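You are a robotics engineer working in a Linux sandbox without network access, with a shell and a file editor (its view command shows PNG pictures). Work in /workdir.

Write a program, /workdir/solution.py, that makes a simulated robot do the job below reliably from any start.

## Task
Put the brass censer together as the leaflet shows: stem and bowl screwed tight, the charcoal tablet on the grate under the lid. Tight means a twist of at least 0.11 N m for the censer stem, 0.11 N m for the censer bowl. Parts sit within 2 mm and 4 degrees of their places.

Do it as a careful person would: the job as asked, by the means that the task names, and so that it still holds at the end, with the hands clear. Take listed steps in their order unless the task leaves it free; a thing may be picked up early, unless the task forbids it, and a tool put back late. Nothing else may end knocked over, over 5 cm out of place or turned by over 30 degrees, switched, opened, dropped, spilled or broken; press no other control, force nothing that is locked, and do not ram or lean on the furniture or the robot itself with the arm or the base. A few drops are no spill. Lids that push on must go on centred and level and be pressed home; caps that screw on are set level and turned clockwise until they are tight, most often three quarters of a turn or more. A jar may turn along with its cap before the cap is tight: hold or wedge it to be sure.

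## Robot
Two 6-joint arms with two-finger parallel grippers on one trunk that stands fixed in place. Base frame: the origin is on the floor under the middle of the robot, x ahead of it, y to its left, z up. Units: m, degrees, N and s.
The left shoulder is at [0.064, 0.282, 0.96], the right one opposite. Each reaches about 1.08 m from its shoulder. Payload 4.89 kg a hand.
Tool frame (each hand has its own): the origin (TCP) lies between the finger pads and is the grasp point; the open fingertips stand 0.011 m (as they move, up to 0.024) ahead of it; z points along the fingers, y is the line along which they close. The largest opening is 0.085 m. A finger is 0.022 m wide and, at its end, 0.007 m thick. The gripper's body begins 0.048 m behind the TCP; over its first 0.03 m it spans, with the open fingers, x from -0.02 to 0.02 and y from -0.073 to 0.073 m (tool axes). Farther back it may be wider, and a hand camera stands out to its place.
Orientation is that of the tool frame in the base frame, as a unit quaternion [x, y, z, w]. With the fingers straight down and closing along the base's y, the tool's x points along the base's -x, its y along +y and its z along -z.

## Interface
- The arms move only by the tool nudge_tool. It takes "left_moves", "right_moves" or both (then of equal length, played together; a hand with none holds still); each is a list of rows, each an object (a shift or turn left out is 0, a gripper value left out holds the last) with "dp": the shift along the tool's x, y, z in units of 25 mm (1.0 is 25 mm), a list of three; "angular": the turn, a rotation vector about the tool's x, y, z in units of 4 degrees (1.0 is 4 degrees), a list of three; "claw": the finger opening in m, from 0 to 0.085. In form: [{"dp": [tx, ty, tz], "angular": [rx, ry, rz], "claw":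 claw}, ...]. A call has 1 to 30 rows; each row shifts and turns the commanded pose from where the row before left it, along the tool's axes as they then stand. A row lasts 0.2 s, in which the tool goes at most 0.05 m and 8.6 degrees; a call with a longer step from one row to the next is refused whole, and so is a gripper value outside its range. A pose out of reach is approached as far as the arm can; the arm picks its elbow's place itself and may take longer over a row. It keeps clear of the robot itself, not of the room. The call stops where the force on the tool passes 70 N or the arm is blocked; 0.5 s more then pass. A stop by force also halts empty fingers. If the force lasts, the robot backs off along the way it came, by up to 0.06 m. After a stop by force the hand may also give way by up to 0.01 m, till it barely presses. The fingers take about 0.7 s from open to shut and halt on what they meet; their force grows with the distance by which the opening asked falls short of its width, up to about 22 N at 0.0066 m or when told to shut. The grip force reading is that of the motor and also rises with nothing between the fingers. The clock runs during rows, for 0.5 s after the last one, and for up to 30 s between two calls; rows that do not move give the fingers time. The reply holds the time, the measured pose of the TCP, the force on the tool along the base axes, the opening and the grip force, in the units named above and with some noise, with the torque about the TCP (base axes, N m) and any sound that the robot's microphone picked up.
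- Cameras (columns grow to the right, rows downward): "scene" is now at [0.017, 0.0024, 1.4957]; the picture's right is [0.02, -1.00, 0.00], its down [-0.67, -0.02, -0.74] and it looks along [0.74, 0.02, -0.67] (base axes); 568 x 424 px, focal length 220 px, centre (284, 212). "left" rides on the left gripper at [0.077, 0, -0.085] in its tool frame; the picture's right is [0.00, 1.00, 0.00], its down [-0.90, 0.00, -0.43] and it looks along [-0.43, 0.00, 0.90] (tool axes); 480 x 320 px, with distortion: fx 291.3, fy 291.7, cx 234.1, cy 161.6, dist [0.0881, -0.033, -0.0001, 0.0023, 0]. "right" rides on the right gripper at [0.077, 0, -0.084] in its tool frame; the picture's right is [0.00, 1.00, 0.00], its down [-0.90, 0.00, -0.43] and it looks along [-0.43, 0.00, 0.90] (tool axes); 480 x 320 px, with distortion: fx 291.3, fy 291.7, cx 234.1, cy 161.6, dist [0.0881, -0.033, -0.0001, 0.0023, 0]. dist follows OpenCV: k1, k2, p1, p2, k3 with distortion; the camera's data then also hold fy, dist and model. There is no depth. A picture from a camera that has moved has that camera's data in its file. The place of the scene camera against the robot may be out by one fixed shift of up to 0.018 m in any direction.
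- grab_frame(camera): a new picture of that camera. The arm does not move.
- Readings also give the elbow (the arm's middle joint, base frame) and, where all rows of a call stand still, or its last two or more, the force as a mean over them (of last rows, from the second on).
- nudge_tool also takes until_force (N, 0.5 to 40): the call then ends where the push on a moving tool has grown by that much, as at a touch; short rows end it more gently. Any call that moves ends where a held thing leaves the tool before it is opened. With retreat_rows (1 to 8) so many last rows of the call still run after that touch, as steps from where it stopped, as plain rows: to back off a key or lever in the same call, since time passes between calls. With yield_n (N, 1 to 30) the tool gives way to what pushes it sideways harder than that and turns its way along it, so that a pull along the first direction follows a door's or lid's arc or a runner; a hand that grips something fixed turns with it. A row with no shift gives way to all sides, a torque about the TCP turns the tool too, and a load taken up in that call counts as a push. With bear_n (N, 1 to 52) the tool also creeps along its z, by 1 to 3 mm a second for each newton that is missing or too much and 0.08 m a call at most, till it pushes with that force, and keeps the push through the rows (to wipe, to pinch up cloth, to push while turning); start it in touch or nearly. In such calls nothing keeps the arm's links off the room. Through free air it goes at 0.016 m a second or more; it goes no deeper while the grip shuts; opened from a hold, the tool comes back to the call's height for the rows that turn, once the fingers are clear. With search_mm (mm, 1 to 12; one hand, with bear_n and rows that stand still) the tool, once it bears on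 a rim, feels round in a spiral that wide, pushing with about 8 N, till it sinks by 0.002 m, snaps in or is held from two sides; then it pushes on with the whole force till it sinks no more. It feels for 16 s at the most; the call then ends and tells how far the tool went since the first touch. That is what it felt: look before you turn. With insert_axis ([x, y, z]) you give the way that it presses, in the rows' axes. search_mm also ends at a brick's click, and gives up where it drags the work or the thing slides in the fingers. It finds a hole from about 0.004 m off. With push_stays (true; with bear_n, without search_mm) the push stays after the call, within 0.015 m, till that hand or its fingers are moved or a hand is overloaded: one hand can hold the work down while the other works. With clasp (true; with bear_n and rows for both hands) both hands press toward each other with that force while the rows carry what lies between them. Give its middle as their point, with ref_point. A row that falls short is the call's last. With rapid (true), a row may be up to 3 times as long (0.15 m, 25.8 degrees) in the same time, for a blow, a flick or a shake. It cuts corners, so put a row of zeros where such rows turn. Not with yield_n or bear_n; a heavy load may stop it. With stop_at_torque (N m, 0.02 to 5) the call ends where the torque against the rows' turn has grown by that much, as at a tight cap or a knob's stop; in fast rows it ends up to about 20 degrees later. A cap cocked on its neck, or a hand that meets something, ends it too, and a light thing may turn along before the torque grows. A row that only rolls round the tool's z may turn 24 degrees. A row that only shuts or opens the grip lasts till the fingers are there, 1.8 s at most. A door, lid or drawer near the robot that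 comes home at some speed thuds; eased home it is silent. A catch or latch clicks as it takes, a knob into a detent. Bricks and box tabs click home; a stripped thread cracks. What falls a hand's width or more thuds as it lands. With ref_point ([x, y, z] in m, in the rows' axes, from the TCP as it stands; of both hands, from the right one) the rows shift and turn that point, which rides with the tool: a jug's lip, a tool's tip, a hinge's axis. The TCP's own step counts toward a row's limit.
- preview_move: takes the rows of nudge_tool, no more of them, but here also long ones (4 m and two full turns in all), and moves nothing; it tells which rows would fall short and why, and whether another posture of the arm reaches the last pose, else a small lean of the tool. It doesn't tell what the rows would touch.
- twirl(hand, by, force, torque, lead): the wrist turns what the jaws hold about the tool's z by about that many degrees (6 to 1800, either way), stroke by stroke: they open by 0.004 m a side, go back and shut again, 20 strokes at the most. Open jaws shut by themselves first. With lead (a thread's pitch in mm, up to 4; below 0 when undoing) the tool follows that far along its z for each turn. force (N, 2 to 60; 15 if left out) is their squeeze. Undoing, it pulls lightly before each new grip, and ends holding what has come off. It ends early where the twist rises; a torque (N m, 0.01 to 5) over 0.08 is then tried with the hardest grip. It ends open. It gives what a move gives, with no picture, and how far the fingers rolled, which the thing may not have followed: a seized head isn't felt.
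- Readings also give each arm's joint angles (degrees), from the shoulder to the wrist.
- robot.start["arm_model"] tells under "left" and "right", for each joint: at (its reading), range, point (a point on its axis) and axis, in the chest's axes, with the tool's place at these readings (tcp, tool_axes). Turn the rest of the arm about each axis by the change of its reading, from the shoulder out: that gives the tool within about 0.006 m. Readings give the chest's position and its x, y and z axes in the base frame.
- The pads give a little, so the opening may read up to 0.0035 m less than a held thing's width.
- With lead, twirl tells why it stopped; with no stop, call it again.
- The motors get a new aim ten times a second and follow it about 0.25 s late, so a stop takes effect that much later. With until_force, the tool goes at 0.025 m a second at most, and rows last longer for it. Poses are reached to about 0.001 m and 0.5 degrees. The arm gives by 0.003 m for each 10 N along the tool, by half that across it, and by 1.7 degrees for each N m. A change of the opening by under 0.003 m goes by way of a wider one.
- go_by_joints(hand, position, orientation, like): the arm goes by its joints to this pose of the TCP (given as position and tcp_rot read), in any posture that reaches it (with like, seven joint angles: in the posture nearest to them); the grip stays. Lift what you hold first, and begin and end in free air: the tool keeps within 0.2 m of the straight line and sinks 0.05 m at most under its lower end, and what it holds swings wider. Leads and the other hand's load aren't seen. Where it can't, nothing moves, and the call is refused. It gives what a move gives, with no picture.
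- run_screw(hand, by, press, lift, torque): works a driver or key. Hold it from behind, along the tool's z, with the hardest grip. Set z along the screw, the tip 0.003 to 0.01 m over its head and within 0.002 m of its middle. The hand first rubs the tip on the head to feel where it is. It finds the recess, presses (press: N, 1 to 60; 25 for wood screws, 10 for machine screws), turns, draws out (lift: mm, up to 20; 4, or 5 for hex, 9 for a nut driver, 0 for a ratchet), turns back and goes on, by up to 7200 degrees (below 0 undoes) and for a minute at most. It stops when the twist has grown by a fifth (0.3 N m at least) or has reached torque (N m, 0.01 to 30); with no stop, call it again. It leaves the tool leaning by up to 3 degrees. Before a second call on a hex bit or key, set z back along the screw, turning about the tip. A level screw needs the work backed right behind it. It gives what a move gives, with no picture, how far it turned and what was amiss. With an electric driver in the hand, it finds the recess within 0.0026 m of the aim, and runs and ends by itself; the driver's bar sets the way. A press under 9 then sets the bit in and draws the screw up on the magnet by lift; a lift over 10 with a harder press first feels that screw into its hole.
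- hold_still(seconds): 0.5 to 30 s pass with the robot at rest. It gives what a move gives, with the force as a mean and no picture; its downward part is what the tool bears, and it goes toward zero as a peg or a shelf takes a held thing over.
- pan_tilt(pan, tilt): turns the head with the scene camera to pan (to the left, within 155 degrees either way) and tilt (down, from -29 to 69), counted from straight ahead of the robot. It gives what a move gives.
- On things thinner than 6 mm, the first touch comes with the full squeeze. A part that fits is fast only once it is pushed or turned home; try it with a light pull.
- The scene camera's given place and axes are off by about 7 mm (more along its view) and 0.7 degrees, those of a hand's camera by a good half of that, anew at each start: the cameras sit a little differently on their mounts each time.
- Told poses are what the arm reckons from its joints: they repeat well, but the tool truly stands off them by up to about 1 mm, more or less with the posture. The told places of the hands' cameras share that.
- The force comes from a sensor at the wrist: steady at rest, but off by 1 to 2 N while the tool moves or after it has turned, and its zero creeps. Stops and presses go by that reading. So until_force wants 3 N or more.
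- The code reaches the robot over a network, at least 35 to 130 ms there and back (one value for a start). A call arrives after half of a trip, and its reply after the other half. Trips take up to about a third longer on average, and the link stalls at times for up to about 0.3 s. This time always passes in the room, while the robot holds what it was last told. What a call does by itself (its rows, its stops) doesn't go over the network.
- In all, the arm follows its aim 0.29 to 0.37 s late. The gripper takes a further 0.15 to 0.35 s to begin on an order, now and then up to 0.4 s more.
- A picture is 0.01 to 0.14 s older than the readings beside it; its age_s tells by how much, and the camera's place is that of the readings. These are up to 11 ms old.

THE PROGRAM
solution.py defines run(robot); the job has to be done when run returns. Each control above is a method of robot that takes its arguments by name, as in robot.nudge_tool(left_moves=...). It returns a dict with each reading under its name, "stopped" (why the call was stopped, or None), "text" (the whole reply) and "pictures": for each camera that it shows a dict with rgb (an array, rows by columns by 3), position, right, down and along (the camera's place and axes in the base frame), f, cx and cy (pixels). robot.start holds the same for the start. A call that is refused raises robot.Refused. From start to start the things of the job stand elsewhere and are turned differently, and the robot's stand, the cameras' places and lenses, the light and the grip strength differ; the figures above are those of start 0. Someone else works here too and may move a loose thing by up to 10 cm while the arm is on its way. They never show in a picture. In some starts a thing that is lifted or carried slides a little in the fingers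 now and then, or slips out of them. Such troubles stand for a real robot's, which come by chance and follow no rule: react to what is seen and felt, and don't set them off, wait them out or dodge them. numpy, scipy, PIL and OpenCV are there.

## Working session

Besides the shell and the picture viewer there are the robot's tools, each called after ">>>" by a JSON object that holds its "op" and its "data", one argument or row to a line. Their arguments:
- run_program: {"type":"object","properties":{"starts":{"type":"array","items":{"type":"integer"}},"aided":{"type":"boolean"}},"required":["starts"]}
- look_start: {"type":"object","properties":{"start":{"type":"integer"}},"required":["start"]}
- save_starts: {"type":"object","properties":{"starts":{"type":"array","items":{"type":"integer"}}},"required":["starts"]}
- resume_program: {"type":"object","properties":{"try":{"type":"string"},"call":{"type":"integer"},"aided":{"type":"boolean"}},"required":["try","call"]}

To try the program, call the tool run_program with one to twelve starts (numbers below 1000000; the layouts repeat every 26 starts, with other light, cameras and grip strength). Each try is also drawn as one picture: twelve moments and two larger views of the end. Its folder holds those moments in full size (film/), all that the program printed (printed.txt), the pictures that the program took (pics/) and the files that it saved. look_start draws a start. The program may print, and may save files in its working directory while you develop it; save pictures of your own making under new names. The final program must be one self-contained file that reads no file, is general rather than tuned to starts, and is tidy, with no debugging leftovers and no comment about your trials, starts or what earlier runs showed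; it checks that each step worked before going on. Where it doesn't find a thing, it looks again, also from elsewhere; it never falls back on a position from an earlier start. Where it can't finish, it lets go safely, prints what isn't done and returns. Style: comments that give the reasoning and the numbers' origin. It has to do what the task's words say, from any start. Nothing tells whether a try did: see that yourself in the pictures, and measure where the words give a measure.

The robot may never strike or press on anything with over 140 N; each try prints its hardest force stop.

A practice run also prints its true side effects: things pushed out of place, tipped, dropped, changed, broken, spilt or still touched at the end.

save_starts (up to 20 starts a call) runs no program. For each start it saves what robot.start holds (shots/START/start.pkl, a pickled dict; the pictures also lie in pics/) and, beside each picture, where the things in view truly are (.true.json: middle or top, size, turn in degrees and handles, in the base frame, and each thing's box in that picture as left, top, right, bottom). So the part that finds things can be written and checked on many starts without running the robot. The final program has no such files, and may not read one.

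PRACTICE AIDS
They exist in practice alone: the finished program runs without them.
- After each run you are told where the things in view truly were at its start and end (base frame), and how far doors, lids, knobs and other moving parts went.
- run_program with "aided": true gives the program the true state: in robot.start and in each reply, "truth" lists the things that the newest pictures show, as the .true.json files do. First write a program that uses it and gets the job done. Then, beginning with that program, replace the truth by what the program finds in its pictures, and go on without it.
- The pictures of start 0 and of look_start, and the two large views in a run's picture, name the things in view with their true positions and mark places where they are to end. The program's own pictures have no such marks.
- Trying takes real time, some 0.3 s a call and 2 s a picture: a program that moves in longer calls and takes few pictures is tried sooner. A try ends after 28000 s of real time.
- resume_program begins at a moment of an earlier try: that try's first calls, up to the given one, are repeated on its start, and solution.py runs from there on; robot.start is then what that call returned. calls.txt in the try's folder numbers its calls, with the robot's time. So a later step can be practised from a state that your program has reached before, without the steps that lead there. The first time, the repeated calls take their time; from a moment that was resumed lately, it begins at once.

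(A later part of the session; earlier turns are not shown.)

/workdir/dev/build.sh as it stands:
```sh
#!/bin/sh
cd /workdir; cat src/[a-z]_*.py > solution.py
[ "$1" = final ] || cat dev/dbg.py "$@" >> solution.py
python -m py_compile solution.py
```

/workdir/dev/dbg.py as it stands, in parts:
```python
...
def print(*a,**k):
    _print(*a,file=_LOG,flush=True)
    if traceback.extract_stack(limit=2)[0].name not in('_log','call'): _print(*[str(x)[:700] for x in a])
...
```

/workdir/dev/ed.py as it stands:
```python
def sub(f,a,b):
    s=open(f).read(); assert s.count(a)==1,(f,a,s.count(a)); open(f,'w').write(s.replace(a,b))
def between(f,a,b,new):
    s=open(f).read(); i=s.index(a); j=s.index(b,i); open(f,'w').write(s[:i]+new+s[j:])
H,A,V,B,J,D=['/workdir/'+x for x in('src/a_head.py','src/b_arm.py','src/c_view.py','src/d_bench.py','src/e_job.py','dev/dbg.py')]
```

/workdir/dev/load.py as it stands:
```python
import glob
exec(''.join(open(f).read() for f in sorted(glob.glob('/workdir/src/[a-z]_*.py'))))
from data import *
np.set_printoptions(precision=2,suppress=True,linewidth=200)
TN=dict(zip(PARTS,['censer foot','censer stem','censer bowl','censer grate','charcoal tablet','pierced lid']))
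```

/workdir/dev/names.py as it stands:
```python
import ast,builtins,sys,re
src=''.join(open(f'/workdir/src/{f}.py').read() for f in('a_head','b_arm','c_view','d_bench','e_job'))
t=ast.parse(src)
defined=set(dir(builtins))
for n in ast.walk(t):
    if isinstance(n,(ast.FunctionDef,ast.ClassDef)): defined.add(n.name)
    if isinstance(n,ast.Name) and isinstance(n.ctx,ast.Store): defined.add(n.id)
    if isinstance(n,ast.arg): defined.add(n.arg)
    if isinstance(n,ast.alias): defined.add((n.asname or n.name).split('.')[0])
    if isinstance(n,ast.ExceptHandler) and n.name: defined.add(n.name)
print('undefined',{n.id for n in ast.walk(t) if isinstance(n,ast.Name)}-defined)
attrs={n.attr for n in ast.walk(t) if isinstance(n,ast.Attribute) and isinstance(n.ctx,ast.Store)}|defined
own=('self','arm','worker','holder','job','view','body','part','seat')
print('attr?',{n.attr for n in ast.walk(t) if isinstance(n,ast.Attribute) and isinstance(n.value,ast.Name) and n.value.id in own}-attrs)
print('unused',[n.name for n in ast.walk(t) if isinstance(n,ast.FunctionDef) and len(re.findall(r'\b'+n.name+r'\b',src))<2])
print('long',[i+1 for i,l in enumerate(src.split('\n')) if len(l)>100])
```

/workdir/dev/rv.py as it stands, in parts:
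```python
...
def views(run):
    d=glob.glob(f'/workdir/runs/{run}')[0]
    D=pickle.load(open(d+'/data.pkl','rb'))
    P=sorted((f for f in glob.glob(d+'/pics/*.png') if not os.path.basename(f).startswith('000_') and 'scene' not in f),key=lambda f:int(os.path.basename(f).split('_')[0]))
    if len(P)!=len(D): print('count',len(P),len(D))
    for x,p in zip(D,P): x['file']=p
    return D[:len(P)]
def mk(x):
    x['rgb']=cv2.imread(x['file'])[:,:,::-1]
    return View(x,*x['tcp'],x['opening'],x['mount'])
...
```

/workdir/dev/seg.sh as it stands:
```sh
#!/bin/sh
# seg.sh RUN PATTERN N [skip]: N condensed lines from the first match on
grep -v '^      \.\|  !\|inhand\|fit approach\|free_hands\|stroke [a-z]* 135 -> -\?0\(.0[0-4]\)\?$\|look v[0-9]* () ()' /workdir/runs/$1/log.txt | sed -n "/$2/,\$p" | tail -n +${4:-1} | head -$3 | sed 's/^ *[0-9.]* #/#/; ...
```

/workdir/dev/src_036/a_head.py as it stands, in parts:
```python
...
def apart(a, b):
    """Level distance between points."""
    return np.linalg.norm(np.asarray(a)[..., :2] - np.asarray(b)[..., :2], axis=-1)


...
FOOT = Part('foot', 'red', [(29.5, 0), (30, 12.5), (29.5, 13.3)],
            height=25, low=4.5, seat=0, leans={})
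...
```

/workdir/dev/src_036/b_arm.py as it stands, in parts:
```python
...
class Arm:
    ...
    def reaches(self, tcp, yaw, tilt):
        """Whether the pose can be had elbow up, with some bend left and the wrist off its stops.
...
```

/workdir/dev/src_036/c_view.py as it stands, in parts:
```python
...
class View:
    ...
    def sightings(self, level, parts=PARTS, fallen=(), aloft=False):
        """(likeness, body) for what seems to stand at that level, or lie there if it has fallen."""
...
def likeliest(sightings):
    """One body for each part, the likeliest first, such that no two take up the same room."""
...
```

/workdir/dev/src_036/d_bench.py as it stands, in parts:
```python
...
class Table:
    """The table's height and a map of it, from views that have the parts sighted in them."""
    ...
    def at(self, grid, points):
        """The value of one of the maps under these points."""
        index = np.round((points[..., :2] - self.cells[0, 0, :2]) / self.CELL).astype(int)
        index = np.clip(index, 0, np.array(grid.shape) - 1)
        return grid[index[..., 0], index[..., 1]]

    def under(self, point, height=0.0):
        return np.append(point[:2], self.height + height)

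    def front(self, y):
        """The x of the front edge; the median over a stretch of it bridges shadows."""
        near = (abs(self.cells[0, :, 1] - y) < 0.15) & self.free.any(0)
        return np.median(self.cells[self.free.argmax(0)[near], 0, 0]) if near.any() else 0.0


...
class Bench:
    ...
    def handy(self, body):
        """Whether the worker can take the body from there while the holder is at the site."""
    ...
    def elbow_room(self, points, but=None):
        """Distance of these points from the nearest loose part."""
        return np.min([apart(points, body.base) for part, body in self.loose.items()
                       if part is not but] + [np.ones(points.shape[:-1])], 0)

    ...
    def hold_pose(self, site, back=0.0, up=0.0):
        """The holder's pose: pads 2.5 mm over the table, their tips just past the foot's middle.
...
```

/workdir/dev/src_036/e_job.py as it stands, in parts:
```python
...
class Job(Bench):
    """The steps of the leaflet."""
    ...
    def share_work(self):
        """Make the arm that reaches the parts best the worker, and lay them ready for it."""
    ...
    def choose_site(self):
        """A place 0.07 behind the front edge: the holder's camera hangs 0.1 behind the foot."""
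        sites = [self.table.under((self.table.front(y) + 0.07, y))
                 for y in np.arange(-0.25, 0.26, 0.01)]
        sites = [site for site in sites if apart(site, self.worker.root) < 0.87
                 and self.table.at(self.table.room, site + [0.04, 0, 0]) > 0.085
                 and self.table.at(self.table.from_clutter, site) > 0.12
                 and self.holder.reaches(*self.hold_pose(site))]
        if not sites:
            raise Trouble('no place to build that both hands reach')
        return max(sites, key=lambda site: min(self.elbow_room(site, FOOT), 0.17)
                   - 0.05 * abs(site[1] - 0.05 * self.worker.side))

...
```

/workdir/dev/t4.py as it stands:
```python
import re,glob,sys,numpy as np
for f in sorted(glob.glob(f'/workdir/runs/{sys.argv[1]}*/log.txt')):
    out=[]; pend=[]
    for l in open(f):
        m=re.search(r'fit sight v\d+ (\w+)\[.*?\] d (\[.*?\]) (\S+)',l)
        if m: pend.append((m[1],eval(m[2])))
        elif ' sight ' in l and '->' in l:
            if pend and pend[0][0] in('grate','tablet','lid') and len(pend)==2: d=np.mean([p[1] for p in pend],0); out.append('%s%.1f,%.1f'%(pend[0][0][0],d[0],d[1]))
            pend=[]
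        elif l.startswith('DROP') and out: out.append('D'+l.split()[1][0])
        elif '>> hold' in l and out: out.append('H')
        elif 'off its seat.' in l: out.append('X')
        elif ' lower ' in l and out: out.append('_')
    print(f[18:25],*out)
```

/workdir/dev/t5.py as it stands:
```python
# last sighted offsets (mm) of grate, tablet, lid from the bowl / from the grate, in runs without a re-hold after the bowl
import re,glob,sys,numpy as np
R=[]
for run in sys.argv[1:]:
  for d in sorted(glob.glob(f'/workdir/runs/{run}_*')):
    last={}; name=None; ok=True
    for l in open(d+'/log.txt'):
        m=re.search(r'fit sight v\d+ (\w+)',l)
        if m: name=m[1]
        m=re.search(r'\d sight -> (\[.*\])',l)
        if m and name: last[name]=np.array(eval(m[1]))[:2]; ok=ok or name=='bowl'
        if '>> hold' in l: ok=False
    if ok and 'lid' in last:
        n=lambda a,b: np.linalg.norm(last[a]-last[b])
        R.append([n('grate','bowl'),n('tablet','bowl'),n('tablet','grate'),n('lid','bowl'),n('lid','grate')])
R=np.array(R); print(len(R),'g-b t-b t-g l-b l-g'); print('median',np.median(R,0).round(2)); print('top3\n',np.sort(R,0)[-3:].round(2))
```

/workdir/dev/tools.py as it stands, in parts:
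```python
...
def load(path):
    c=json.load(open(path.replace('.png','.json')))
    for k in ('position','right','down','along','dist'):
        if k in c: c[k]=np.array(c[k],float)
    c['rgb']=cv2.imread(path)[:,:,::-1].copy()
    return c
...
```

>>> {"op": "run_program", "data": {
  "starts": [70,69,71,72,73,74,75,76],
  "aided": true
}}

```text
start 70: the program ran to its end; ended at 1332 s after 659 calls; force stops 0; side effects: none; picture: runs/037_start70/film.png
truly, at the start (base frame, m): censer foot middle [0.885, 0.246, 0.752], turned -40.0 degrees; censer grate middle [0.732, -0.005, 0.75], turned 78.0 degrees; charcoal tablet middle [0.798, 0.206, 0.747], turned 37.0 degrees; pierced lid middle [0.968, 0.024, 0.767], turned 178.0 degrees; censer stem middle [0.712, 0.225, 0.761], turned 0.0 degrees; censer bowl middle [0.823, 0.048, 0.758], turned -151.0 degrees; long tape strip middle [0.805, 0.605, 0.827], its own corners [[0.806, 0.621, 0.845], [0.79, 0.612, 0.845], [0.803, 0.59, 0.809], [0.819, 0.599, 0.809]], 69% lying open; tape holder middle [0.836, 0.551, 0.791], turned -150.0 degrees
truly, at the end (base frame, m): censer foot middle [0.73, 0.129, 0.752], turned -51.0 degrees; censer grate middle [0.73, 0.129, 0.833], turned 8.0 degrees; charcoal tablet middle [0.73, 0.13, 0.848], turned -163.0 degrees; pierced lid middle [0.73, 0.13, 0.865], turned 163.0 degrees; censer stem middle [0.73, 0.129, 0.779], turned 93.0 degrees; censer bowl middle [0.73, 0.129, 0.811], turned -148.0 degrees
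Trying again: the tablet is off its seat.
Trying again: the tablet is off its seat.
The censer is together.

start 69: the program ran to its end; ended at 1833 s after 880 calls; force stops 0; side effects: none; picture: runs/037_start69/film.png
truly, at the start (base frame, m): censer foot middle [0.704, -0.098, 0.752], turned -164.0 degrees; censer grate middle [0.829, 0.142, 0.75], turned -126.0 degrees; charcoal tablet middle [0.732, 0.113, 0.747], turned 57.0 degrees; pierced lid middle [0.833, -0.026, 0.767], turned 27.0 degrees; censer stem middle [0.63, 0.106, 0.761], turned 134.0 degrees; censer bowl middle [0.746, 0.038, 0.758], turned 4.0 degrees; tape holder middle [0.736, 0.501, 0.791], turned -150.0 degrees; long tape strip middle [0.705, 0.555, 0.827], its own corners [[0.706, 0.571, 0.845], [0.69, 0.562, 0.845], [0.703, 0.54, 0.809], [0.719, 0.549, 0.809]], 69% lying open
truly, at the end (base frame, m): censer foot middle [0.635, -0.1, 0.752], turned -165.0 degrees; censer grate middle [0.635, -0.1, 0.833], turned 160.0 degrees; charcoal tablet middle [0.635, -0.1, 0.848], turned 47.0 degrees; pierced lid middle [0.635, -0.1, 0.865], turned 145.0 degrees; censer stem middle [0.635, -0.1, 0.779], turned 140.0 degrees; censer bowl middle [0.635, -0.1, 0.811], turned -172.0 degrees; long tape strip middle [0.705, 0.555, 0.827], its own corners [[0.706, 0.571, 0.845], [0.69, 0.562, 0.845], [0.703, 0.54, 0.809], [0.719, 0.549, 0.809]], 69% lying open; tape holder middle [0.736, 0.501, 0.791], turned -150.0 degrees
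Trying again: the tablet is off its seat.
Trying again: the tablet is off its seat.
Trying again: the tablet is off its seat.
The censer is together.

start 71: the program ran to its end; ended at 1321 s after 632 calls; force stops 0; side effects: none; picture: runs/037_start71/film.png
truly, at the start (base frame, m): censer foot middle [0.85, 0.037, 0.752], turned -175.0 degrees; censer grate middle [0.886, 0.179, 0.75], turned 8.0 degrees; charcoal tablet middle [0.695, 0.032, 0.747], turned 11.0 degrees; pierced lid middle [0.913, -0.076, 0.767], turned -120.0 degrees; censer stem middle [0.686, -0.029, 0.761], turned -78.0 degrees; censer bowl middle [0.862, 0.311, 0.758], turned 151.0 degrees; long tape strip middle [0.705, 0.605, 0.827], its own corners [[0.706, 0.621, 0.845], [0.69, 0.612, 0.845], [0.703, 0.59, 0.809], [0.719, 0.599, 0.809]], 69% lying open; tape holder middle [0.736, 0.551, 0.791], turned -150.0 degrees
truly, at the end (base frame, m): censer foot middle [0.633, 0.19, 0.752], turned -166.0 degrees; censer grate middle [0.632, 0.19, 0.833], turned -44.0 degrees; charcoal tablet middle [0.632, 0.191, 0.848], turned 16.0 degrees; pierced lid middle [0.633, 0.19, 0.865], turned 158.0 degrees; censer stem middle [0.633, 0.19, 0.779], turned 158.0 degrees; censer bowl middle [0.633, 0.19, 0.811], turned 89.0 degrees; long tape strip middle [0.705, 0.605, 0.827], its own corners [[0.706, 0.621, 0.845], [0.69, 0.612, 0.845], [0.703, 0.59, 0.809], [0.719, 0.599, 0.809]], 69% lying open; tape holder middle [0.736, 0.551, 0.791], turned -150.0 degrees
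Trying again: the fingers met something on their way to the lid.
Trying again: the tablet is off its seat.
Trying again: the grate is off its seat.
The censer is together.

start 72: the program ran to its end; ended at 1131 s after 557 calls; force stops 0; side effects: none; picture: runs/037_start72/film.png
truly, at the start (base frame, m): censer foot middle [0.738, -0.065, 0.752], turned 100.0 degrees; censer grate middle [0.847, 0.123, 0.75], turned 96.0 degrees; charcoal tablet middle [0.924, 0.134, 0.747], turned 172.0 degrees; pierced lid middle [0.633, -0.02, 0.767], turned -3.0 degrees; censer stem middle [0.781, 0.123, 0.761], turned -63.0 degrees; censer bowl middle [0.829, -0.057, 0.758], turned 156.0 degrees; long tape strip middle [0.704, 0.556, 0.827], its own corners [[0.706, 0.571, 0.845], [0.69, 0.562, 0.845], [0.703, 0.54, 0.809], [0.719, 0.549, 0.809]], 69% lying open; tape holder middle [0.736, 0.501, 0.791], turned -150.0 degrees
truly, at the end (base frame, m): censer foot middle [0.636, 0.219, 0.752], turned 120.0 degrees; censer grate middle [0.637, 0.219, 0.833], turned 143.0 degrees; charcoal tablet middle [0.637, 0.219, 0.848], turned 132.0 degrees; pierced lid middle [0.637, 0.219, 0.865], turned 62.0 degrees; censer stem middle [0.636, 0.219, 0.779], turned 68.0 degrees; censer bowl middle [0.636, 0.219, 0.811], turned 180.0 degrees; long tape strip middle [0.704, 0.556, 0.827], its own corners [[0.706, 0.571, 0.845], [0.69, 0.562, 0.845], [0.703, 0.54, 0.809], [0.719, 0.549, 0.809]], 69% lying open; tape holder middle [0.736, 0.501, 0.791], turned -150.0 degrees
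Trying again: the tablet is off its seat.
The censer is together.

start 73: the program ran to its end; ended at 1039 s after 518 calls; force stops 0; side effects: none; picture: runs/037_start73/film.png
truly, at the start (base frame, m): censer foot middle [0.817, 0.133, 0.752], turned -105.0 degrees; censer grate middle [0.751, -0.041, 0.75], turned 161.0 degrees; charcoal tablet middle [0.857, 0.229, 0.747], turned -146.0 degrees; pierced lid middle [0.88, -0.028, 0.767], turned -167.0 degrees; censer stem middle [0.955, 0.059, 0.761], turned 14.0 degrees; censer bowl middle [0.926, 0.15, 0.758], turned 68.0 degrees; long tape strip middle [0.805, 0.605, 0.827], its own corners [[0.806, 0.621, 0.845], [0.79, 0.612, 0.845], [0.803, 0.59, 0.809], [0.819, 0.599, 0.809]], 69% lying open; tape holder middle [0.836, 0.551, 0.791], turned -150.0 degrees
truly, at the end (base frame, m): censer foot middle [0.735, 0.121, 0.752], turned -107.0 degrees; censer grate middle [0.734, 0.121, 0.833], turned 176.0 degrees; charcoal tablet middle [0.734, 0.121, 0.848], turned -160.0 degrees; pierced lid middle [0.734, 0.121, 0.865], turned -132.0 degrees; censer stem middle [0.735, 0.121, 0.779], turned 68.0 degrees; censer bowl middle [0.735, 0.121, 0.811], turned 41.0 degrees; long tape strip middle [0.805, 0.605, 0.827], its own corners [[0.806, 0.621, 0.845], [0.79, 0.612, 0.845], [0.803, 0.59, 0.809], [0.819, 0.599, 0.809]], 69% lying open
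The censer is together.

start 74: the program ran to its end; ended at 1264 s after 630 calls; force stops 0; side effects: none; picture: runs/037_start74/film.png
truly, at the start (base frame, m): censer foot middle [0.797, 0.16, 0.752], turned -24.0 degrees; censer grate middle [0.863, 0.004, 0.75], turned -62.0 degrees; charcoal tablet middle [0.909, 0.3, 0.747], turned -67.0 degrees; pierced lid middle [0.894, 0.164, 0.767], turned -122.0 degrees; censer stem middle [0.759, 0.02, 0.761], turned -27.0 degrees; censer bowl middle [0.954, 0.03, 0.758], turned 86.0 degrees; tape holder middle [0.836, 0.601, 0.791], turned -150.0 degrees
truly, at the end (base frame, m): censer foot middle [0.741, 0.227, 0.752], turned -19.0 degrees; censer grate middle [0.742, 0.227, 0.833], turned -166.0 degrees; charcoal tablet middle [0.741, 0.226, 0.848], turned -76.0 degrees; pierced lid middle [0.741, 0.227, 0.865], turned 139.0 degrees; censer stem middle [0.741, 0.227, 0.779], turned -87.0 degrees; censer bowl middle [0.741, 0.227, 0.811], turned -26.0 degrees
Trying again: the tablet is off its seat.
The censer is together.

start 75: the program ran to its end; ended at 1242 s after 622 calls; force stops 0; side effects: none; picture: runs/037_start75/film.png
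truly, at the start (base frame, m): censer foot middle [0.802, 0.109, 0.752], turned -98.0 degrees; censer grate middle [0.904, 0.264, 0.75], turned 3.0 degrees; charcoal tablet middle [0.68, 0.186, 0.747], turned 158.0 degrees; pierced lid middle [0.726, 0.01, 0.767], turned 121.0 degrees; censer stem middle [0.901, 0.052, 0.761], turned 155.0 degrees; censer bowl middle [0.88, 0.39, 0.758], turned 165.0 degrees
truly, at the end (base frame, m): censer foot middle [0.681, 0.109, 0.752], turned -102.0 degrees; censer grate middle [0.681, 0.108, 0.833], turned 158.0 degrees; charcoal tablet middle [0.68, 0.108, 0.848], turned 154.0 degrees; pierced lid middle [0.68, 0.108, 0.865], turned 170.0 degrees; censer bowl middle [0.681, 0.109, 0.811], turned 71.0 degrees
Trying again: the tablet is off its seat.
Trying again: the tablet is off its seat.
The censer is together.

start 76: the program ran to its end; ended at 1304 s after 626 calls; force stops 0; side effects: censer lid on the floor; picture: runs/037_start76/film.png
truly, at the start (base frame, m): censer foot middle [0.832, -0.072, 0.752], turned 56.0 degrees; censer grate middle [0.771, 0.066, 0.75], turned -63.0 degrees; charcoal tablet middle [0.879, 0.1, 0.747], turned -40.0 degrees; pierced lid middle [0.937, -0.043, 0.767], turned -60.0 degrees; censer stem middle [0.842, 0.312, 0.761], turned 139.0 degrees; censer bowl middle [0.69, 0.261, 0.758], turned 12.0 degrees
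truly, at the end (base frame, m): censer foot middle [0.686, -0.061, 0.752], turned 90.0 degrees; censer grate middle [0.685, -0.061, 0.833], turned 53.0 degrees; charcoal tablet middle [0.685, -0.061, 0.848], turned 33.0 degrees; pierced lid middle [1.247, -0.834, 0.022], turned -135.0 degrees; censer stem middle [0.686, -0.061, 0.779], turned -144.0 degrees; censer bowl middle [0.686, -0.061, 0.811], turned 29.0 degrees; tape holder middle [0.786, 0.551, 0.791], turned -150.0 degrees
Trying again: the foot is not between the fingers.
Stopped: the lid is nowhere to be seen.
Not done: lid.
```

```bash
cd /workdir; sh dev/seg.sh 037_start76 'add lid' 22 | cut -c1-100; grep -h '^DROP lid' runs/03[237]_*/log.txt | awk '{printf "%s ", $3}'; echo; python dev/t4.py 037 | cut -c1-260
```

```text
#452 >> add lid 
#454 look v92 (lid[937.3, -42.7, 741.0]) ()
#454 >> grip left lid[937.3, -42.7, 741.1] 
#456 fit grip v93 lid[937.3, -42.7, 741.1] d [-0.3, 0.4, -0.4] 0.8833
#461 fit check_load v94 lid[932.3, -40.5, 794.0] d [-0.2, 0.1, -0.0] 0.8542
#463 fit check_load v95 lid[738.7, -45.9, 868.1] d [0.2, 0.0, -0.0] 0.6667
DROP lid 33
Trying again: dropped.
#479 >> unhold 
Stopped: the lid is nowhere to be seen.
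#625 >> unhold 
Not done: lid.
#626 END
49 47 21 33 51 23 8 23 13 9 4 2 24 28 16 20 48 49 7 43 48 16 33 
start69 g-0.8,0.2 g-0.2,0.2 g0.2,0.1 Dt g-0.2,0.1 _ t-1.1,0.7 X g-0.2,-0.1 g-0.1,-0.1 g0.1,0.1 _ t-0.7,0.5 Dl t5.8,0.0 X g0.2,-0.2 H g0.3,0.2 _ t-1.1,0.8 X g0.1,0.2 _ t-0.0,0.0 _ l0.2,-0.0
start70 g-0.4,-0.1 Dt g-0.5,0.1 _ t-1.1,-0.3 X g-0.1,0.0 _ t-0.3,0.3 Dl t-2.0,0.2 X g-0.1,0.0 H g-0.3,1.3 _ t-0.6,0.7 _ l0.0,0.4
start71 g-0.6,0.2 Dt g-0.9,0.1 _ t-0.6,0.9 Dl t-6.8,1.2 X g-2.5,0.8 X H _ g-1.0,-0.1 _ t-0.2,0.1 _ l0.0,-1.0
start72 g-0.7,-0.2 Dt g-0.2,0.5 _ t-1.0,0.3 Dl t6.6,-0.2 X g0.6,0.0 H g0.0,-0.1 _ t0.6,0.3 _ l0.7,-0.0
start73 g-0.5,0.4 Dt g-0.3,0.0 _ t-0.6,0.1 Dl t-0.5,0.2 H t-0.9,0.9 _ l-0.1,0.0
start74 g-0.6,-0.1 Dt g-0.7,-0.4 _ t0.8,-0.0 Dl t8.4,-2.9 X g-0.6,-1.1 H g-0.4,1.4 _ t0.1,-0.2 _ l-0.2,0.2
start75 g-0.3,0.1 Dt g0.1,-0.6 _ t-0.7,0.1 Dl t5.0,0.6 X g-0.6,-0.1 H g0.9,-1.5 _ t-1.1,0.3 X g-0.1,0.0 _ t-0.9,-0.2 _ l-0.6,-0.2
start76 g-0.8,0.1 Dt g-0.2,-0.1 H g0.3,-0.3 _ t0.2,-0.2 Dl
```

```bash
cd /workdir/dev && cat > v21.py <<'EOF'
from rv import *
from multiprocessing import Pool
class R: start=pickle.load(open(sorted(glob.glob('/workdir/shots/*/start.pkl'))[0],'rb'))
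def one(d):
    D=[x for x in views(d.split('/')[-1]) if 'survey' in x['who']]; A=views(d.split('/')[-1])
    mounts={x['hand']:x['mount'] for x in A}
    V=[]
    for x in D: x['mount']=mounts[x['hand']]; V.append(mk(x))
    S=[likeliest(v.sightings(.74)) for v in V]; j=Job(R); j.table=T=Table(.74,V,S)
    for a in j.arms: a.mount=mounts[a.name]
    for s in S: j.loose|=s
    j.lay_ready=lambda p:None; j.share_work(); out=''
    sites=[T.under((T.front(y)+.07,y)) for y in np.arange(-.25,.26,.01)]
    sites=[s for s in sites if apart(s,j.worker.root)<.87 and T.at(T.room,s+[.04,0,0])>.085 and T.at(T.from_clutter,s)>.12 and j.holder.reaches(*j.hold_pose(s))]
    for w in 0,.45,.8:
        s=max(sites,key=lambda s:min(j.elbow_room(s,FOOT),.17)+w*min(T.at(T.room,s+[.11,0,0]),.17)-.05*abs(s[1]-.05*j.worker.side))
        j.site=s
        out+=' | y%4d e%3d r%3d f%d'%(s[1]*1e3,j.elbow_room(s,FOOT)*1e3,T.at(T.room,s+[.11,0,0])*1e3,sum(not j.handy(b) for p,b in j.loose.items() if p is not FOOT))
    return '%2d %s%s'%(int(d.split('start')[-1])%26,j.worker.name[0],out)
ds={int(d.split('start')[-1])%26:d for r in('029','030','031','035','036','037') for d in glob.glob(f'/workdir/runs/{r}_*')}
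with Pool(4) as p: print(*sorted(p.map(one,ds.values())),sep='\n')
EOF
python v21.py
```

```text
 0 l | y 100 e103 r185 f3 | y 100 e103 r185 f3 | y 100 e103 r185 f3
 1 l | y 130 e118 r180 f1 | y 130 e118 r180 f1 | y 130 e118 r180 f1
 2 l | y -39 e175 r115 f0 | y -29 e165 r125 f0 | y -29 e165 r125 f0
 3 l | y 210 e100 r185 f3 | y 210 e100 r185 f3 | y 210 e100 r185 f3
 4 r | y 180 e 93 r183 f1 | y 180 e 93 r183 f1 | y 180 e 93 r183 f1
 5 l | y 100 e162 r186 f1 | y 100 e162 r186 f1 | y 100 e162 r186 f1
 6 l | y  50 e 90 r155 f2 | y 230 e 96 r185 f2 | y 230 e 96 r185 f2
 7 r | y 140 e154 r185 f1 | y 140 e154 r185 f1 | y 140 e154 r185 f1
 8 r | y -89 e132 r185 f1 | y -89 e132 r185 f1 | y -89 e132 r185 f1
 9 l | y 250 e121 r185 f0 | y 250 e121 r185 f0 | y 250 e121 r185 f0
10 l | y -19 e169 r130 f1 | y   0 e165 r150 f1 | y 250 e162 r185 f1
11 r | y  -9 e134 r180 f0 | y  -9 e134 r180 f0 | y  -9 e134 r180 f0
12 l | y 250 e156 r185 f0 | y 250 e156 r185 f0 | y 250 e156 r185 f0
13 r | y 110 e178 r185 f0 | y 110 e178 r185 f0 | y 110 e178 r185 f0
14 r | y 150 e170 r185 f0 | y 150 e170 r185 f0 | y 150 e170 r185 f0
15 l | y -29 e105 r175 f2 | y -29 e105 r175 f2 | y -29 e105 r175 f2
16 r | y-159 e177 r 90 f2 | y-149 e168 r100 f2 | y-149 e168 r100 f2
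17 l | y -99 e176 r105 f0 | y -89 e168 r115 f0 | y 250 e143 r185 f0
18 l | y 110 e110 r185 f4 | y 110 e110 r185 f4 | y 110 e110 r185 f4
19 l | y 190 e174 r185 f0 | y 190 e174 r185 f0 | y 190 e174 r185 f0
20 l | y 210 e173 r185 f0 | y 210 e173 r185 f0 | y 210 e173 r185 f0
21 l | y 120 e162 r185 f1 | y 120 e162 r185 f1 | y 120 e162 r185 f1
22 l | y 230 e169 r185 f1 | y 230 e169 r185 f1 | y 230 e169 r185 f1
23 l | y  90 e 86 r185 f2 | y  90 e 86 r185 f2 | y  90 e 86 r185 f2
24 l | y -59 e155 r 95 f0 | y -59 e155 r 95 f0 | y 140 e112 r185 f1
25 r | y  90 e170 r185 f1 | y  90 e170 r185 f1 | y  90 e170 r185 f1
```

```bash
cd /workdir && cat > /tmp/e3.py <<'EOF'
import sys; sys.path.insert(0,'/workdir/dev')
from ed import *
sub(J,"""        return max(sites, key=lambda site: min(self.elbow_room(site, FOOT), 0.17)
""","""        # Best are room for the hands, then free table behind it for a part that falls and rolls.
        return max(sites, key=lambda site: min(self.elbow_room(site, FOOT), 0.17)
                   + 0.8 * min(self.table.at(self.table.room, site + [0.11, 0, 0]), 0.17)
""")
EOF
python /tmp/e3.py && sh dev/build.sh final && python dev/names.py; sh dev/build.sh
```

```text
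undefined set()
attr? set()
unused ['run']
long []
```

>>> {"op": "run_program", "data": {
  "starts": [88,95,128,84,80,94,78,79,81,82,83,85],
  "aided": true
}}

```text
start 88: the program ran to its end; ended at 624 s after 313 calls; force stops 0; side effects: none; picture: runs/038_start88/film.png
truly, at the start (base frame, m): censer foot middle [0.705, 0.08, 0.752], turned 66.0 degrees; censer grate middle [0.809, 0.11, 0.75], turned -102.0 degrees; charcoal tablet middle [0.842, 0.204, 0.747], turned -123.0 degrees; pierced lid middle [0.858, -0.002, 0.767], turned -123.0 degrees; censer stem middle [0.927, 0.243, 0.761], turned -30.0 degrees; censer bowl middle [0.968, 0.077, 0.758], turned 87.0 degrees; long tape strip middle [0.755, 0.605, 0.827], its own corners [[0.756, 0.621, 0.845], [0.74, 0.612, 0.845], [0.753, 0.59, 0.809], [0.769, 0.599, 0.809]], 69% lying open; tape holder middle [0.786, 0.551, 0.791], turned -150.0 degrees
truly, at the end (base frame, m): censer foot middle [0.682, 0.25, 0.752], turned 77.0 degrees; censer grate middle [0.681, 0.249, 0.833], turned -92.0 degrees; charcoal tablet middle [0.681, 0.25, 0.848], turned -122.0 degrees; pierced lid middle [0.681, 0.25, 0.865], turned -107.0 degrees; censer stem middle [0.682, 0.25, 0.779], turned 51.0 degrees; censer bowl middle [0.682, 0.25, 0.811], turned 140.0 degrees; tape holder middle [0.786, 0.551, 0.791], turned -150.0 degrees
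The censer is together.

start 95: the program ran to its end; ended at 628 s after 314 calls; force stops 0; side effects: none; picture: runs/038_start95/film.png
truly, at the start (base frame, m): censer foot middle [0.704, -0.098, 0.752], turned -164.0 degrees; censer grate middle [0.829, 0.142, 0.75], turned -126.0 degrees; charcoal tablet middle [0.732, 0.113, 0.747], turned 57.0 degrees; pierced lid middle [0.833, -0.026, 0.767], turned 27.0 degrees; censer stem middle [0.63, 0.106, 0.761], turned 134.0 degrees; censer bowl middle [0.746, 0.038, 0.758], turned 4.0 degrees; long tape strip middle [0.705, 0.555, 0.827], its own corners [[0.706, 0.571, 0.845], [0.69, 0.562, 0.845], [0.703, 0.54, 0.809], [0.719, 0.549, 0.809]], 69% lying open; tape holder middle [0.736, 0.501, 0.791], turned -150.0 degrees
truly, at the end (base frame, m): censer foot middle [0.636, 0.248, 0.752], turned -140.0 degrees; censer grate middle [0.636, 0.248, 0.833], turned -120.0 degrees; charcoal tablet middle [0.636, 0.249, 0.848], turned 69.0 degrees; pierced lid middle [0.637, 0.248, 0.865], turned 44.0 degrees; censer stem middle [0.636, 0.248, 0.779], turned -96.0 degrees; censer bowl middle [0.636, 0.248, 0.811], turned 108.0 degrees; long tape strip middle [0.705, 0.555, 0.827], its own corners [[0.706, 0.571, 0.845], [0.69, 0.562, 0.845], [0.703, 0.54, 0.809], [0.719, 0.549, 0.809]], 69% lying open; tape holder middle [0.736, 0.501, 0.791], turned -150.0 degrees
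The censer is together.

start 128: the program ran to its end; ended at 754 s after 380 calls; force stops 0; side effects: none; picture: runs/038_start128/film.png
truly, at the start (base frame, m): censer foot middle [0.832, -0.072, 0.752], turned 56.0 degrees; censer grate middle [0.771, 0.066, 0.75], turned -63.0 degrees; charcoal tablet middle [0.879, 0.1, 0.747], turned -40.0 degrees; pierced lid middle [0.937, -0.043, 0.767], turned -60.0 degrees; censer stem middle [0.842, 0.312, 0.761], turned 139.0 degrees; censer bowl middle [0.69, 0.261, 0.758], turned 12.0 degrees; long tape strip middle [0.755, 0.605, 0.827], its own corners [[0.756, 0.621, 0.845], [0.74, 0.612, 0.845], [0.753, 0.59, 0.809], [0.769, 0.599, 0.809]], 69% lying open; tape holder middle [0.786, 0.551, 0.791], turned -150.0 degrees
truly, at the end (base frame, m): censer foot middle [0.685, 0.13, 0.752], turned 61.0 degrees; censer grate middle [0.684, 0.131, 0.833], turned -61.0 degrees; charcoal tablet middle [0.684, 0.13, 0.848], turned -42.0 degrees; pierced lid middle [0.684, 0.131, 0.865], turned 89.0 degrees; censer stem middle [0.685, 0.13, 0.779], turned -91.0 degrees; censer bowl middle [0.685, 0.13, 0.811], turned 96.0 degrees; tape holder middle [0.786, 0.551, 0.791], turned -150.0 degrees
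Trying again: the grate slipped from the grip.
Trying again: the foot is not between the fingers.
Trying again: the stem slipped from the grip.
Trying again: the stem slipped from the grip.
Trying again: the lid slipped from the grip.
The censer is together.

start 84: the program ran to its end; ended at 613 s after 303 calls; force stops 0; side effects: none; picture: runs/038_start84/film.png
truly, at the start (base frame, m): censer foot middle [0.881, 0.101, 0.752], turned 25.0 degrees; censer grate middle [0.708, 0.134, 0.75], turned 87.0 degrees; charcoal tablet middle [0.918, 0.18, 0.747], turned -98.0 degrees; pierced lid middle [0.7, -0.041, 0.767], turned -161.0 degrees; censer stem middle [0.803, 0.068, 0.761], turned 177.0 degrees; censer bowl middle [0.763, 0.279, 0.758], turned 5.0 degrees; long tape strip middle [0.755, 0.655, 0.827], its own corners [[0.756, 0.671, 0.845], [0.74, 0.662, 0.845], [0.753, 0.64, 0.809], [0.769, 0.649, 0.809]], 69% lying open; tape holder middle [0.786, 0.601, 0.791], turned -150.0 degrees
truly, at the end (base frame, m): censer foot middle [0.684, 0.219, 0.752], turned 32.0 degrees; censer grate middle [0.684, 0.219, 0.833], turned 95.0 degrees; charcoal tablet middle [0.684, 0.219, 0.848], turned -97.0 degrees; pierced lid middle [0.684, 0.219, 0.865], turned -141.0 degrees; censer stem middle [0.684, 0.219, 0.779], turned -81.0 degrees; censer bowl middle [0.684, 0.219, 0.811], turned 92.0 degrees
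The censer is together.

start 80: the program ran to its end; ended at 743 s after 353 calls; force stops 0; side effects: none; picture: runs/038_start80/film.png
truly, at the start (base frame, m): censer foot middle [0.794, -0.045, 0.752], turned -99.0 degrees; censer grate middle [0.993, -0.019, 0.75], turned 24.0 degrees; charcoal tablet middle [0.864, 0.083, 0.747], turned 33.0 degrees; pierced lid middle [1.043, 0.151, 0.767], turned 90.0 degrees; censer stem middle [0.755, 0.135, 0.761], turned 163.0 degrees; censer bowl middle [0.917, 0.241, 0.758], turned 84.0 degrees; long tape strip middle [0.805, 0.605, 0.827], its own corners [[0.806, 0.621, 0.845], [0.79, 0.612, 0.845], [0.803, 0.59, 0.809], [0.819, 0.599, 0.809]], 69% lying open; tape holder middle [0.836, 0.551, 0.791], turned -150.0 degrees
truly, at the end (base frame, m): censer foot middle [0.737, -0.033, 0.752], turned -102.0 degrees; censer grate middle [0.736, -0.033, 0.833], turned -60.0 degrees; charcoal tablet middle [0.736, -0.033, 0.848], turned 25.0 degrees; pierced lid middle [0.735, -0.034, 0.865], turned -62.0 degrees; censer bowl middle [0.737, -0.033, 0.811], turned 168.0 degrees
Trying again: the tablet is not between the fingers.
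The censer is together.

start 94: the program ran to its end; ended at 672 s after 334 calls; force stops 0; side effects: none; picture: runs/038_start94/film.png
truly, at the start (base frame, m): censer foot middle [0.804, -0.091, 0.752], turned -90.0 degrees; censer grate middle [0.933, -0.165, 0.75], turned -73.0 degrees; charcoal tablet middle [0.775, 0.011, 0.747], turned 22.0 degrees; pierced lid middle [0.734, 0.124, 0.767], turned -39.0 degrees; censer stem middle [0.963, -0.015, 0.761], turned -19.0 degrees; censer bowl middle [0.875, 0.078, 0.758], turned 67.0 degrees; long tape strip middle [0.805, 0.505, 0.827], its own corners [[0.806, 0.521, 0.845], [0.79, 0.512, 0.845], [0.803, 0.49, 0.809], [0.819, 0.499, 0.809]], 69% lying open; tape holder middle [0.836, 0.451, 0.791], turned -150.0 degrees
truly, at the end (base frame, m): censer foot middle [0.73, -0.153, 0.752], turned -93.0 degrees; censer grate middle [0.73, -0.153, 0.833], turned -70.0 degrees; charcoal tablet middle [0.731, -0.153, 0.848], turned 12.0 degrees; pierced lid middle [0.73, -0.153, 0.865], turned -58.0 degrees; censer stem middle [0.73, -0.153, 0.779], turned 90.0 degrees; censer bowl middle [0.73, -0.153, 0.811], turned 150.0 degrees
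The censer is together.

start 78: the program ran to its end; ended at 678 s after 341 calls; force stops 0; side effects: none; picture: runs/038_start78/film.png
truly, at the start (base frame, m): censer foot middle [0.91, 0.095, 0.752], turned 167.0 degrees; censer grate middle [0.793, 0.017, 0.75], turned 28.0 degrees; charcoal tablet middle [0.884, -0.119, 0.747], turned 178.0 degrees; pierced lid middle [0.8, 0.18, 0.767], turned -53.0 degrees; censer stem middle [0.727, -0.123, 0.761], turned 67.0 degrees; censer bowl middle [1.002, 0.046, 0.758], turned -97.0 degrees
truly, at the end (base frame, m): censer foot middle [0.736, 0.119, 0.752], turned 150.0 degrees; censer grate middle [0.736, 0.119, 0.833], turned 50.0 degrees; pierced lid middle [0.736, 0.119, 0.865], turned -129.0 degrees; censer stem middle [0.736, 0.119, 0.779], turned 119.0 degrees; censer bowl middle [0.736, 0.119, 0.811], turned -50.0 degrees
Trying again: the bowl is not between the fingers.
The censer is together.

start 79: the program ran to its end; ended at 612 s after 300 calls; force stops 0; side effects: none; picture: runs/038_start79/film.png
truly, at the start (base frame, m): censer foot middle [0.806, 0.158, 0.752], turned -50.0 degrees; censer grate middle [0.773, 0.015, 0.75], turned -82.0 degrees; charcoal tablet middle [0.959, 0.036, 0.747], turned 53.0 degrees; pierced lid middle [0.852, -0.138, 0.767], turned -26.0 degrees; censer stem middle [0.817, 0.245, 0.761], turned -61.0 degrees; censer bowl middle [0.871, 0.032, 0.758], turned -120.0 degrees; tape holder middle [0.886, 0.501, 0.791], turned -150.0 degrees
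truly, at the end (base frame, m): censer foot middle [0.776, 0.119, 0.752], turned -23.0 degrees; censer grate middle [0.775, 0.118, 0.833], turned -60.0 degrees; charcoal tablet middle [0.776, 0.119, 0.848], turned -56.0 degrees; pierced lid middle [0.775, 0.119, 0.865], turned -147.0 degrees; censer bowl middle [0.776, 0.119, 0.811], turned -17.0 degrees
The censer is together.

start 81: the program ran to its end; ended at 676 s after 338 calls; force stops 0; side effects: none; picture: runs/038_start81/film.png
truly, at the start (base frame, m): censer foot middle [0.89, -0.12, 0.752], turned 4.0 degrees; censer grate middle [0.798, -0.044, 0.75], turned 66.0 degrees; charcoal tablet middle [1.05, -0.067, 0.747], turned 76.0 degrees; pierced lid middle [0.745, 0.106, 0.767], turned 175.0 degrees; censer stem middle [0.961, 0.306, 0.761], turned -29.0 degrees; censer bowl middle [0.786, 0.297, 0.758], turned -141.0 degrees; long tape strip middle [0.805, 0.555, 0.827], its own corners [[0.806, 0.571, 0.845], [0.79, 0.562, 0.845], [0.803, 0.54, 0.809], [0.819, 0.549, 0.809]], 69% lying open; tape holder middle [0.836, 0.501, 0.791], turned -150.0 degrees
truly, at the end (base frame, m): censer foot middle [0.724, 0.23, 0.752], turned -16.0 degrees; censer grate middle [0.724, 0.23, 0.833], turned 84.0 degrees; charcoal tablet middle [0.724, 0.229, 0.848], turned 158.0 degrees; pierced lid middle [0.724, 0.23, 0.865], turned 81.0 degrees; censer stem middle [0.724, 0.23, 0.779], turned 55.0 degrees; censer bowl middle [0.724, 0.23, 0.811], turned -61.0 degrees
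Trying again: the lid slipped from the grip.
The censer is together.

start 82: the program ran to its end; ended at 770 s after 394 calls; force stops 0; side effects: none; picture: runs/038_start82/film.png
truly, at the start (base frame, m): censer foot middle [0.79, 0.104, 0.752], turned 28.0 degrees; censer grate middle [0.714, -0.007, 0.75], turned 145.0 degrees; charcoal tablet middle [0.713, -0.128, 0.747], turned 116.0 degrees; pierced lid middle [0.816, -0.09, 0.767], turned -158.0 degrees; censer stem middle [0.777, -0.186, 0.761], turned -37.0 degrees; censer bowl middle [0.693, 0.088, 0.758], turned -116.0 degrees
truly, at the end (base frame, m): censer foot middle [0.69, 0.159, 0.752], turned 34.0 degrees; pierced lid middle [0.689, 0.16, 0.865], turned -139.0 degrees; censer bowl middle [0.69, 0.159, 0.811], turned 76.0 degrees; tape holder middle [0.786, 0.451, 0.791], turned -150.0 degrees
Trying again: the bowl slipped from the grip.
Trying again: the tablet slipped from the grip.
Trying again: the tablet slipped in the fingers.
The censer is together.

start 83: the program ran to its end; ended at 817 s after 399 calls; force stops 0; side effects: none; picture: runs/038_start83/film.png
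truly, at the start (base frame, m): censer foot middle [0.854, 0.084, 0.752], turned -18.0 degrees; censer grate middle [0.98, 0.074, 0.75], turned -118.0 degrees; charcoal tablet middle [0.87, 0.188, 0.747], turned 103.0 degrees; pierced lid middle [0.94, 0.25, 0.767], turned -102.0 degrees; censer stem middle [0.865, 0.007, 0.761], turned 102.0 degrees; censer bowl middle [0.949, -0.051, 0.758], turned 153.0 degrees; long tape strip middle [0.805, 0.605, 0.827], its own corners [[0.806, 0.621, 0.845], [0.79, 0.612, 0.845], [0.803, 0.59, 0.809], [0.819, 0.599, 0.809]], 69% lying open; tape holder middle [0.836, 0.551, 0.791], turned -150.0 degrees
truly, at the end (base frame, m): censer foot middle [0.723, 0.11, 0.752], turned -3.0 degrees; censer grate middle [0.723, 0.11, 0.833], turned -138.0 degrees; charcoal tablet middle [0.724, 0.11, 0.848], turned 84.0 degrees; pierced lid middle [0.724, 0.11, 0.865], turned -10.0 degrees; censer stem middle [0.723, 0.11, 0.779], turned -155.0 degrees; censer bowl middle [0.723, 0.11, 0.811], turned -84.0 degrees
Trying again: the bowl slipped from the grip.
Trying again: the bowl slipped from the grip.
Trying again: the bowl slipped in the fingers.
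Trying again: the grate slipped in the fingers.
Trying again: the grate slipped in the fingers.
Trying again: the lid slipped from the grip.
Trying again: the lid slipped from the grip.
The censer is together.

start 85: the program ran to its end; ended at 621 s after 301 calls; force stops 0; side effects: none; picture: runs/038_start85/film.png
truly, at the start (base frame, m): censer foot middle [0.795, 0.232, 0.752], turned -162.0 degrees; censer grate middle [0.956, 0.007, 0.75], turned -107.0 degrees; charcoal tablet middle [0.86, -0.18, 0.747], turned 85.0 degrees; pierced lid middle [0.848, -0.078, 0.767], turned 156.0 degrees; censer stem middle [0.776, -0.005, 0.761], turned -130.0 degrees; censer bowl middle [1.028, -0.14, 0.758], turned -174.0 degrees; long tape strip middle [0.805, 0.505, 0.827], its own corners [[0.806, 0.521, 0.845], [0.79, 0.512, 0.845], [0.803, 0.49, 0.809], [0.819, 0.499, 0.809]], 69% lying open
truly, at the end (base frame, m): censer foot middle [0.737, 0.123, 0.752], turned -170.0 degrees; censer grate middle [0.737, 0.122, 0.833], turned -20.0 degrees; pierced lid middle [0.737, 0.122, 0.865], turned 171.0 degrees; censer stem middle [0.737, 0.123, 0.779], turned -87.0 degrees; censer bowl middle [0.737, 0.123, 0.811], turned 76.0 degrees
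The censer is together.
```

```bash
cd /workdir; sh dev/seg.sh 038_start80 'fit sight v[0-9]* bowl' 50 | grep -v 'look\|>> grip\|truth.*0.74[0-9]\]' | cut -c1-90; python dev/t5.py 038; python dev/t4.py 038; python dev/t4.py 031
```

```text
#209 fit sight v25 bowl[736.7, -30.6, 793.8] d [0.1, 0.2, 0.4] 0.8833
#211 fit sight v26 bowl[736.7, -30.6, 793.8] d [-0.2, -0.5, 0.4] 0.8167
#211 sight -> [736.6, -30.8, 794.2]
#211 >> add grate 
#216 fit grip v28 grate[993.0, -18.0, 740.6] d [-0.4, -0.0, 0.0] 0.9333
#222 fit check_load v29 grate[992.7, -17.9, 759.8] d [0.6, -0.4, -0.0] 0.74
#224 fit check_load v30 grate[803.3, -25.3, 841.5] d [-0.3, -0.4, 0.0] 0.9796
#226 fit check_load v31 grate[737.2, -30.6, 841.9] d [-0.2, -0.4, 0.0] 0.6939
#231 lower [736.6, -30.8, 829.3] 0.0057 -> -7.572e-05
#235 fit sight v32 grate[736.6, -30.8, 823.6] d [-0.7, -0.2, 0.8] 0.8667
#237 fit sight v33 grate[736.6, -30.8, 823.6] d [-0.9, -1.1, 1.1] 0.9333
#237 sight -> [735.8, -31.4, 824.5]
#237 >> add tablet 
#241 fit grip v35 tablet[864.8, 83.4, 740.4] d [0.0, 0.0, 0.0] 0
Trying again: the tablet is not between the fingers.
#244 fit sight v36 grate[736.2, -31.1, 823.4] d [-0.7, -1.0, 0.9] 0.9333
#246 fit sight v37 grate[736.2, -31.1, 823.4] d [-0.5, -0.1, 0.8] 0.8833
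#246 sight -> [735.6, -31.6, 824.2]
#246 >> add tablet 
#258 >> unhold 
#276 >> hold 
#282 fit sight v50 grate[735.9, -31.4, 823.4] d [0.2, 0.4, 0.2] 1
#282 sight (0) -> [736.1, -31.0, 823.6]
#286 fit sight v51 grate[736.1, -31.0, 823.4] d [0.2, -1.3, 0.7] 0.8833
#288 fit sight v52 grate[736.1, -31.0, 823.4] d [-0.0, -2.2, 0.9] 0.95
#288 sight -> [736.2, -32.7, 824.2]
#292 fit grip v54 tablet[912.5, 97.0, 740.6] d [-0.3, -0.1, 0.1] 0.9167
#296 fit check_load v55 tablet[912.2, 96.8, 756.6] d [0.0, -0.0, 0.0] 0.9767
#298 fit check_load v56 tablet[797.6, -32.8, 853.7] d [0.1, -0.0, 0.0] 0.9773
#300 fit check_load v57 tablet[736.5, -33.2, 853.5] d [0.0, -0.1, 0.0] 0.8636
#307 lower [736.2, -32.7, 843.6] 0.003 -> 4.318e-05
#319 fit sight v58 tablet[736.2, -32.7, 840.6] d [-0.1, 0.1, 0.5] 0.8
#321 fit sight v59 tablet[736.2, -32.7, 840.6] d [0.2, 1.0, 0.0] 0.9167
#321 sight -> [736.2, -32.2, 840.8]
#321 >> add lid 
#326 fit grip v61 lid[1043.3, 151.8, 739.4] d [-0.2, 0.0, 0.8] 1
#330 fit check_load v62 lid[1042.5, 152.2, 793.4] d [0.1, 0.1, 0.0] 0.8958
#333 fit check_load v63 lid[796.7, -24.8, 866.8] d [0.0, 0.1, 0.0] 0.875
#335 fit check_load v64 lid[735.7, -31.8, 866.2] d [0.0, 0.1, -0.0] 1
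#342 lower [736.2, -32.7, 854.4] 0.018 -> 0.001344
#346 fit sight v65 lid[736.2, -32.7, 836.4] d [-0.4, -0.3, 1.2] 0.9667
11 g-b t-b t-g l-b l-g
median [0.94 0.71 0.85 0.5  0.67]
top3
 [[1.   0.91 0.94 0.76 0.82]
 [1.   0.95 1.   1.17 1.43]
 [1.49 1.03 1.12 1.24 1.43]]
start12 g-1.1,1.0 _ t-0.3,-0.2 t-0.3,-0.4 _ l0.2,0.7
start78 g0.1,0.3 _ t-0.4,-0.7 _ l0.3,0.5
start79 g-0.8,-0.4 _ t0.6,0.1 _ l-0.6,0.7
start80 g-0.8,-0.7 g-0.6,-0.6 H g0.1,-1.8 _ t0.1,0.6 _ l-0.3,-0.8
start81 g-0.5,-0.1 _ t-0.2,-0.4 _ l0.4,-0.3
start82 g-0.5,-0.5 g-0.2,-0.2 g-0.1,-0.3 _ t0.1,-0.3 _ l0.0,0.6
start83 g-1.0,0.2 _ t0.2,-0.2 t0.2,-0.1 t0.1,-0.4 _ l1.0,-0.1
start84 g-0.7,0.1 _ t0.2,-0.7 _ l-0.0,0.1
start85 g-0.1,-0.2 _ t-0.9,-0.3 _ l0.5,-0.2
start88 g-0.6,-0.8 _ t-0.1,-0.2 _ l-0.2,-0.1
start94 g-1.1,0.1 _ t0.6,0.1 _ l0.8,0.2
start95 g-0.8,0.6 _ t0.1,0.2 _ l0.2,-0.0
start26 g-0.5,0.3 _ t0.2,0.0 _ l0.9,0.6
start28 g0.3,0.1 _ t-0.6,0.4 t-0.8,0.3 _ l0.5,-0.6
start29 g-0.6,0.1 _ t0.0,0.1 _ l0.2,-0.6
start30 g-0.9,0.4 _ t-0.1,0.2 _ l0.7,0.7
start34 g-0.6,-0.6 _ t-0.5,0.0 _ l0.0,-0.1
start35 g-0.2,0.3 H g-0.3,-0.2 _ t-0.9,-0.2 t-1.0,-0.2 _ l-0.7,-0.2
start36 g-0.7,0.3 _ t0.5,0.4 _ l0.5,-0.1
start37 g-0.2,0.2 _ t-0.2,-0.3 t-0.3,0.0 t-0.4,0.0 t-0.3,-0.1 _ l0.7,0.4
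start38 g0.0,-0.6 _ t-0.6,-0.2 _ l0.5,0.1
start41 g-0.3,-0.2 _ t-1.0,0.9 X g-0.4,0.1 _ t-0.6,0.2 t-0.7,-0.2 H t-0.7,1.8 _ l-0.4,0.4
start42 g-0.6,-0.2 _ t-0.6,-0.6 _ l0.2,-0.4
start43 g-0.1,-0.1 _ t0.1,1.1 _ l-0.7,0.4
```

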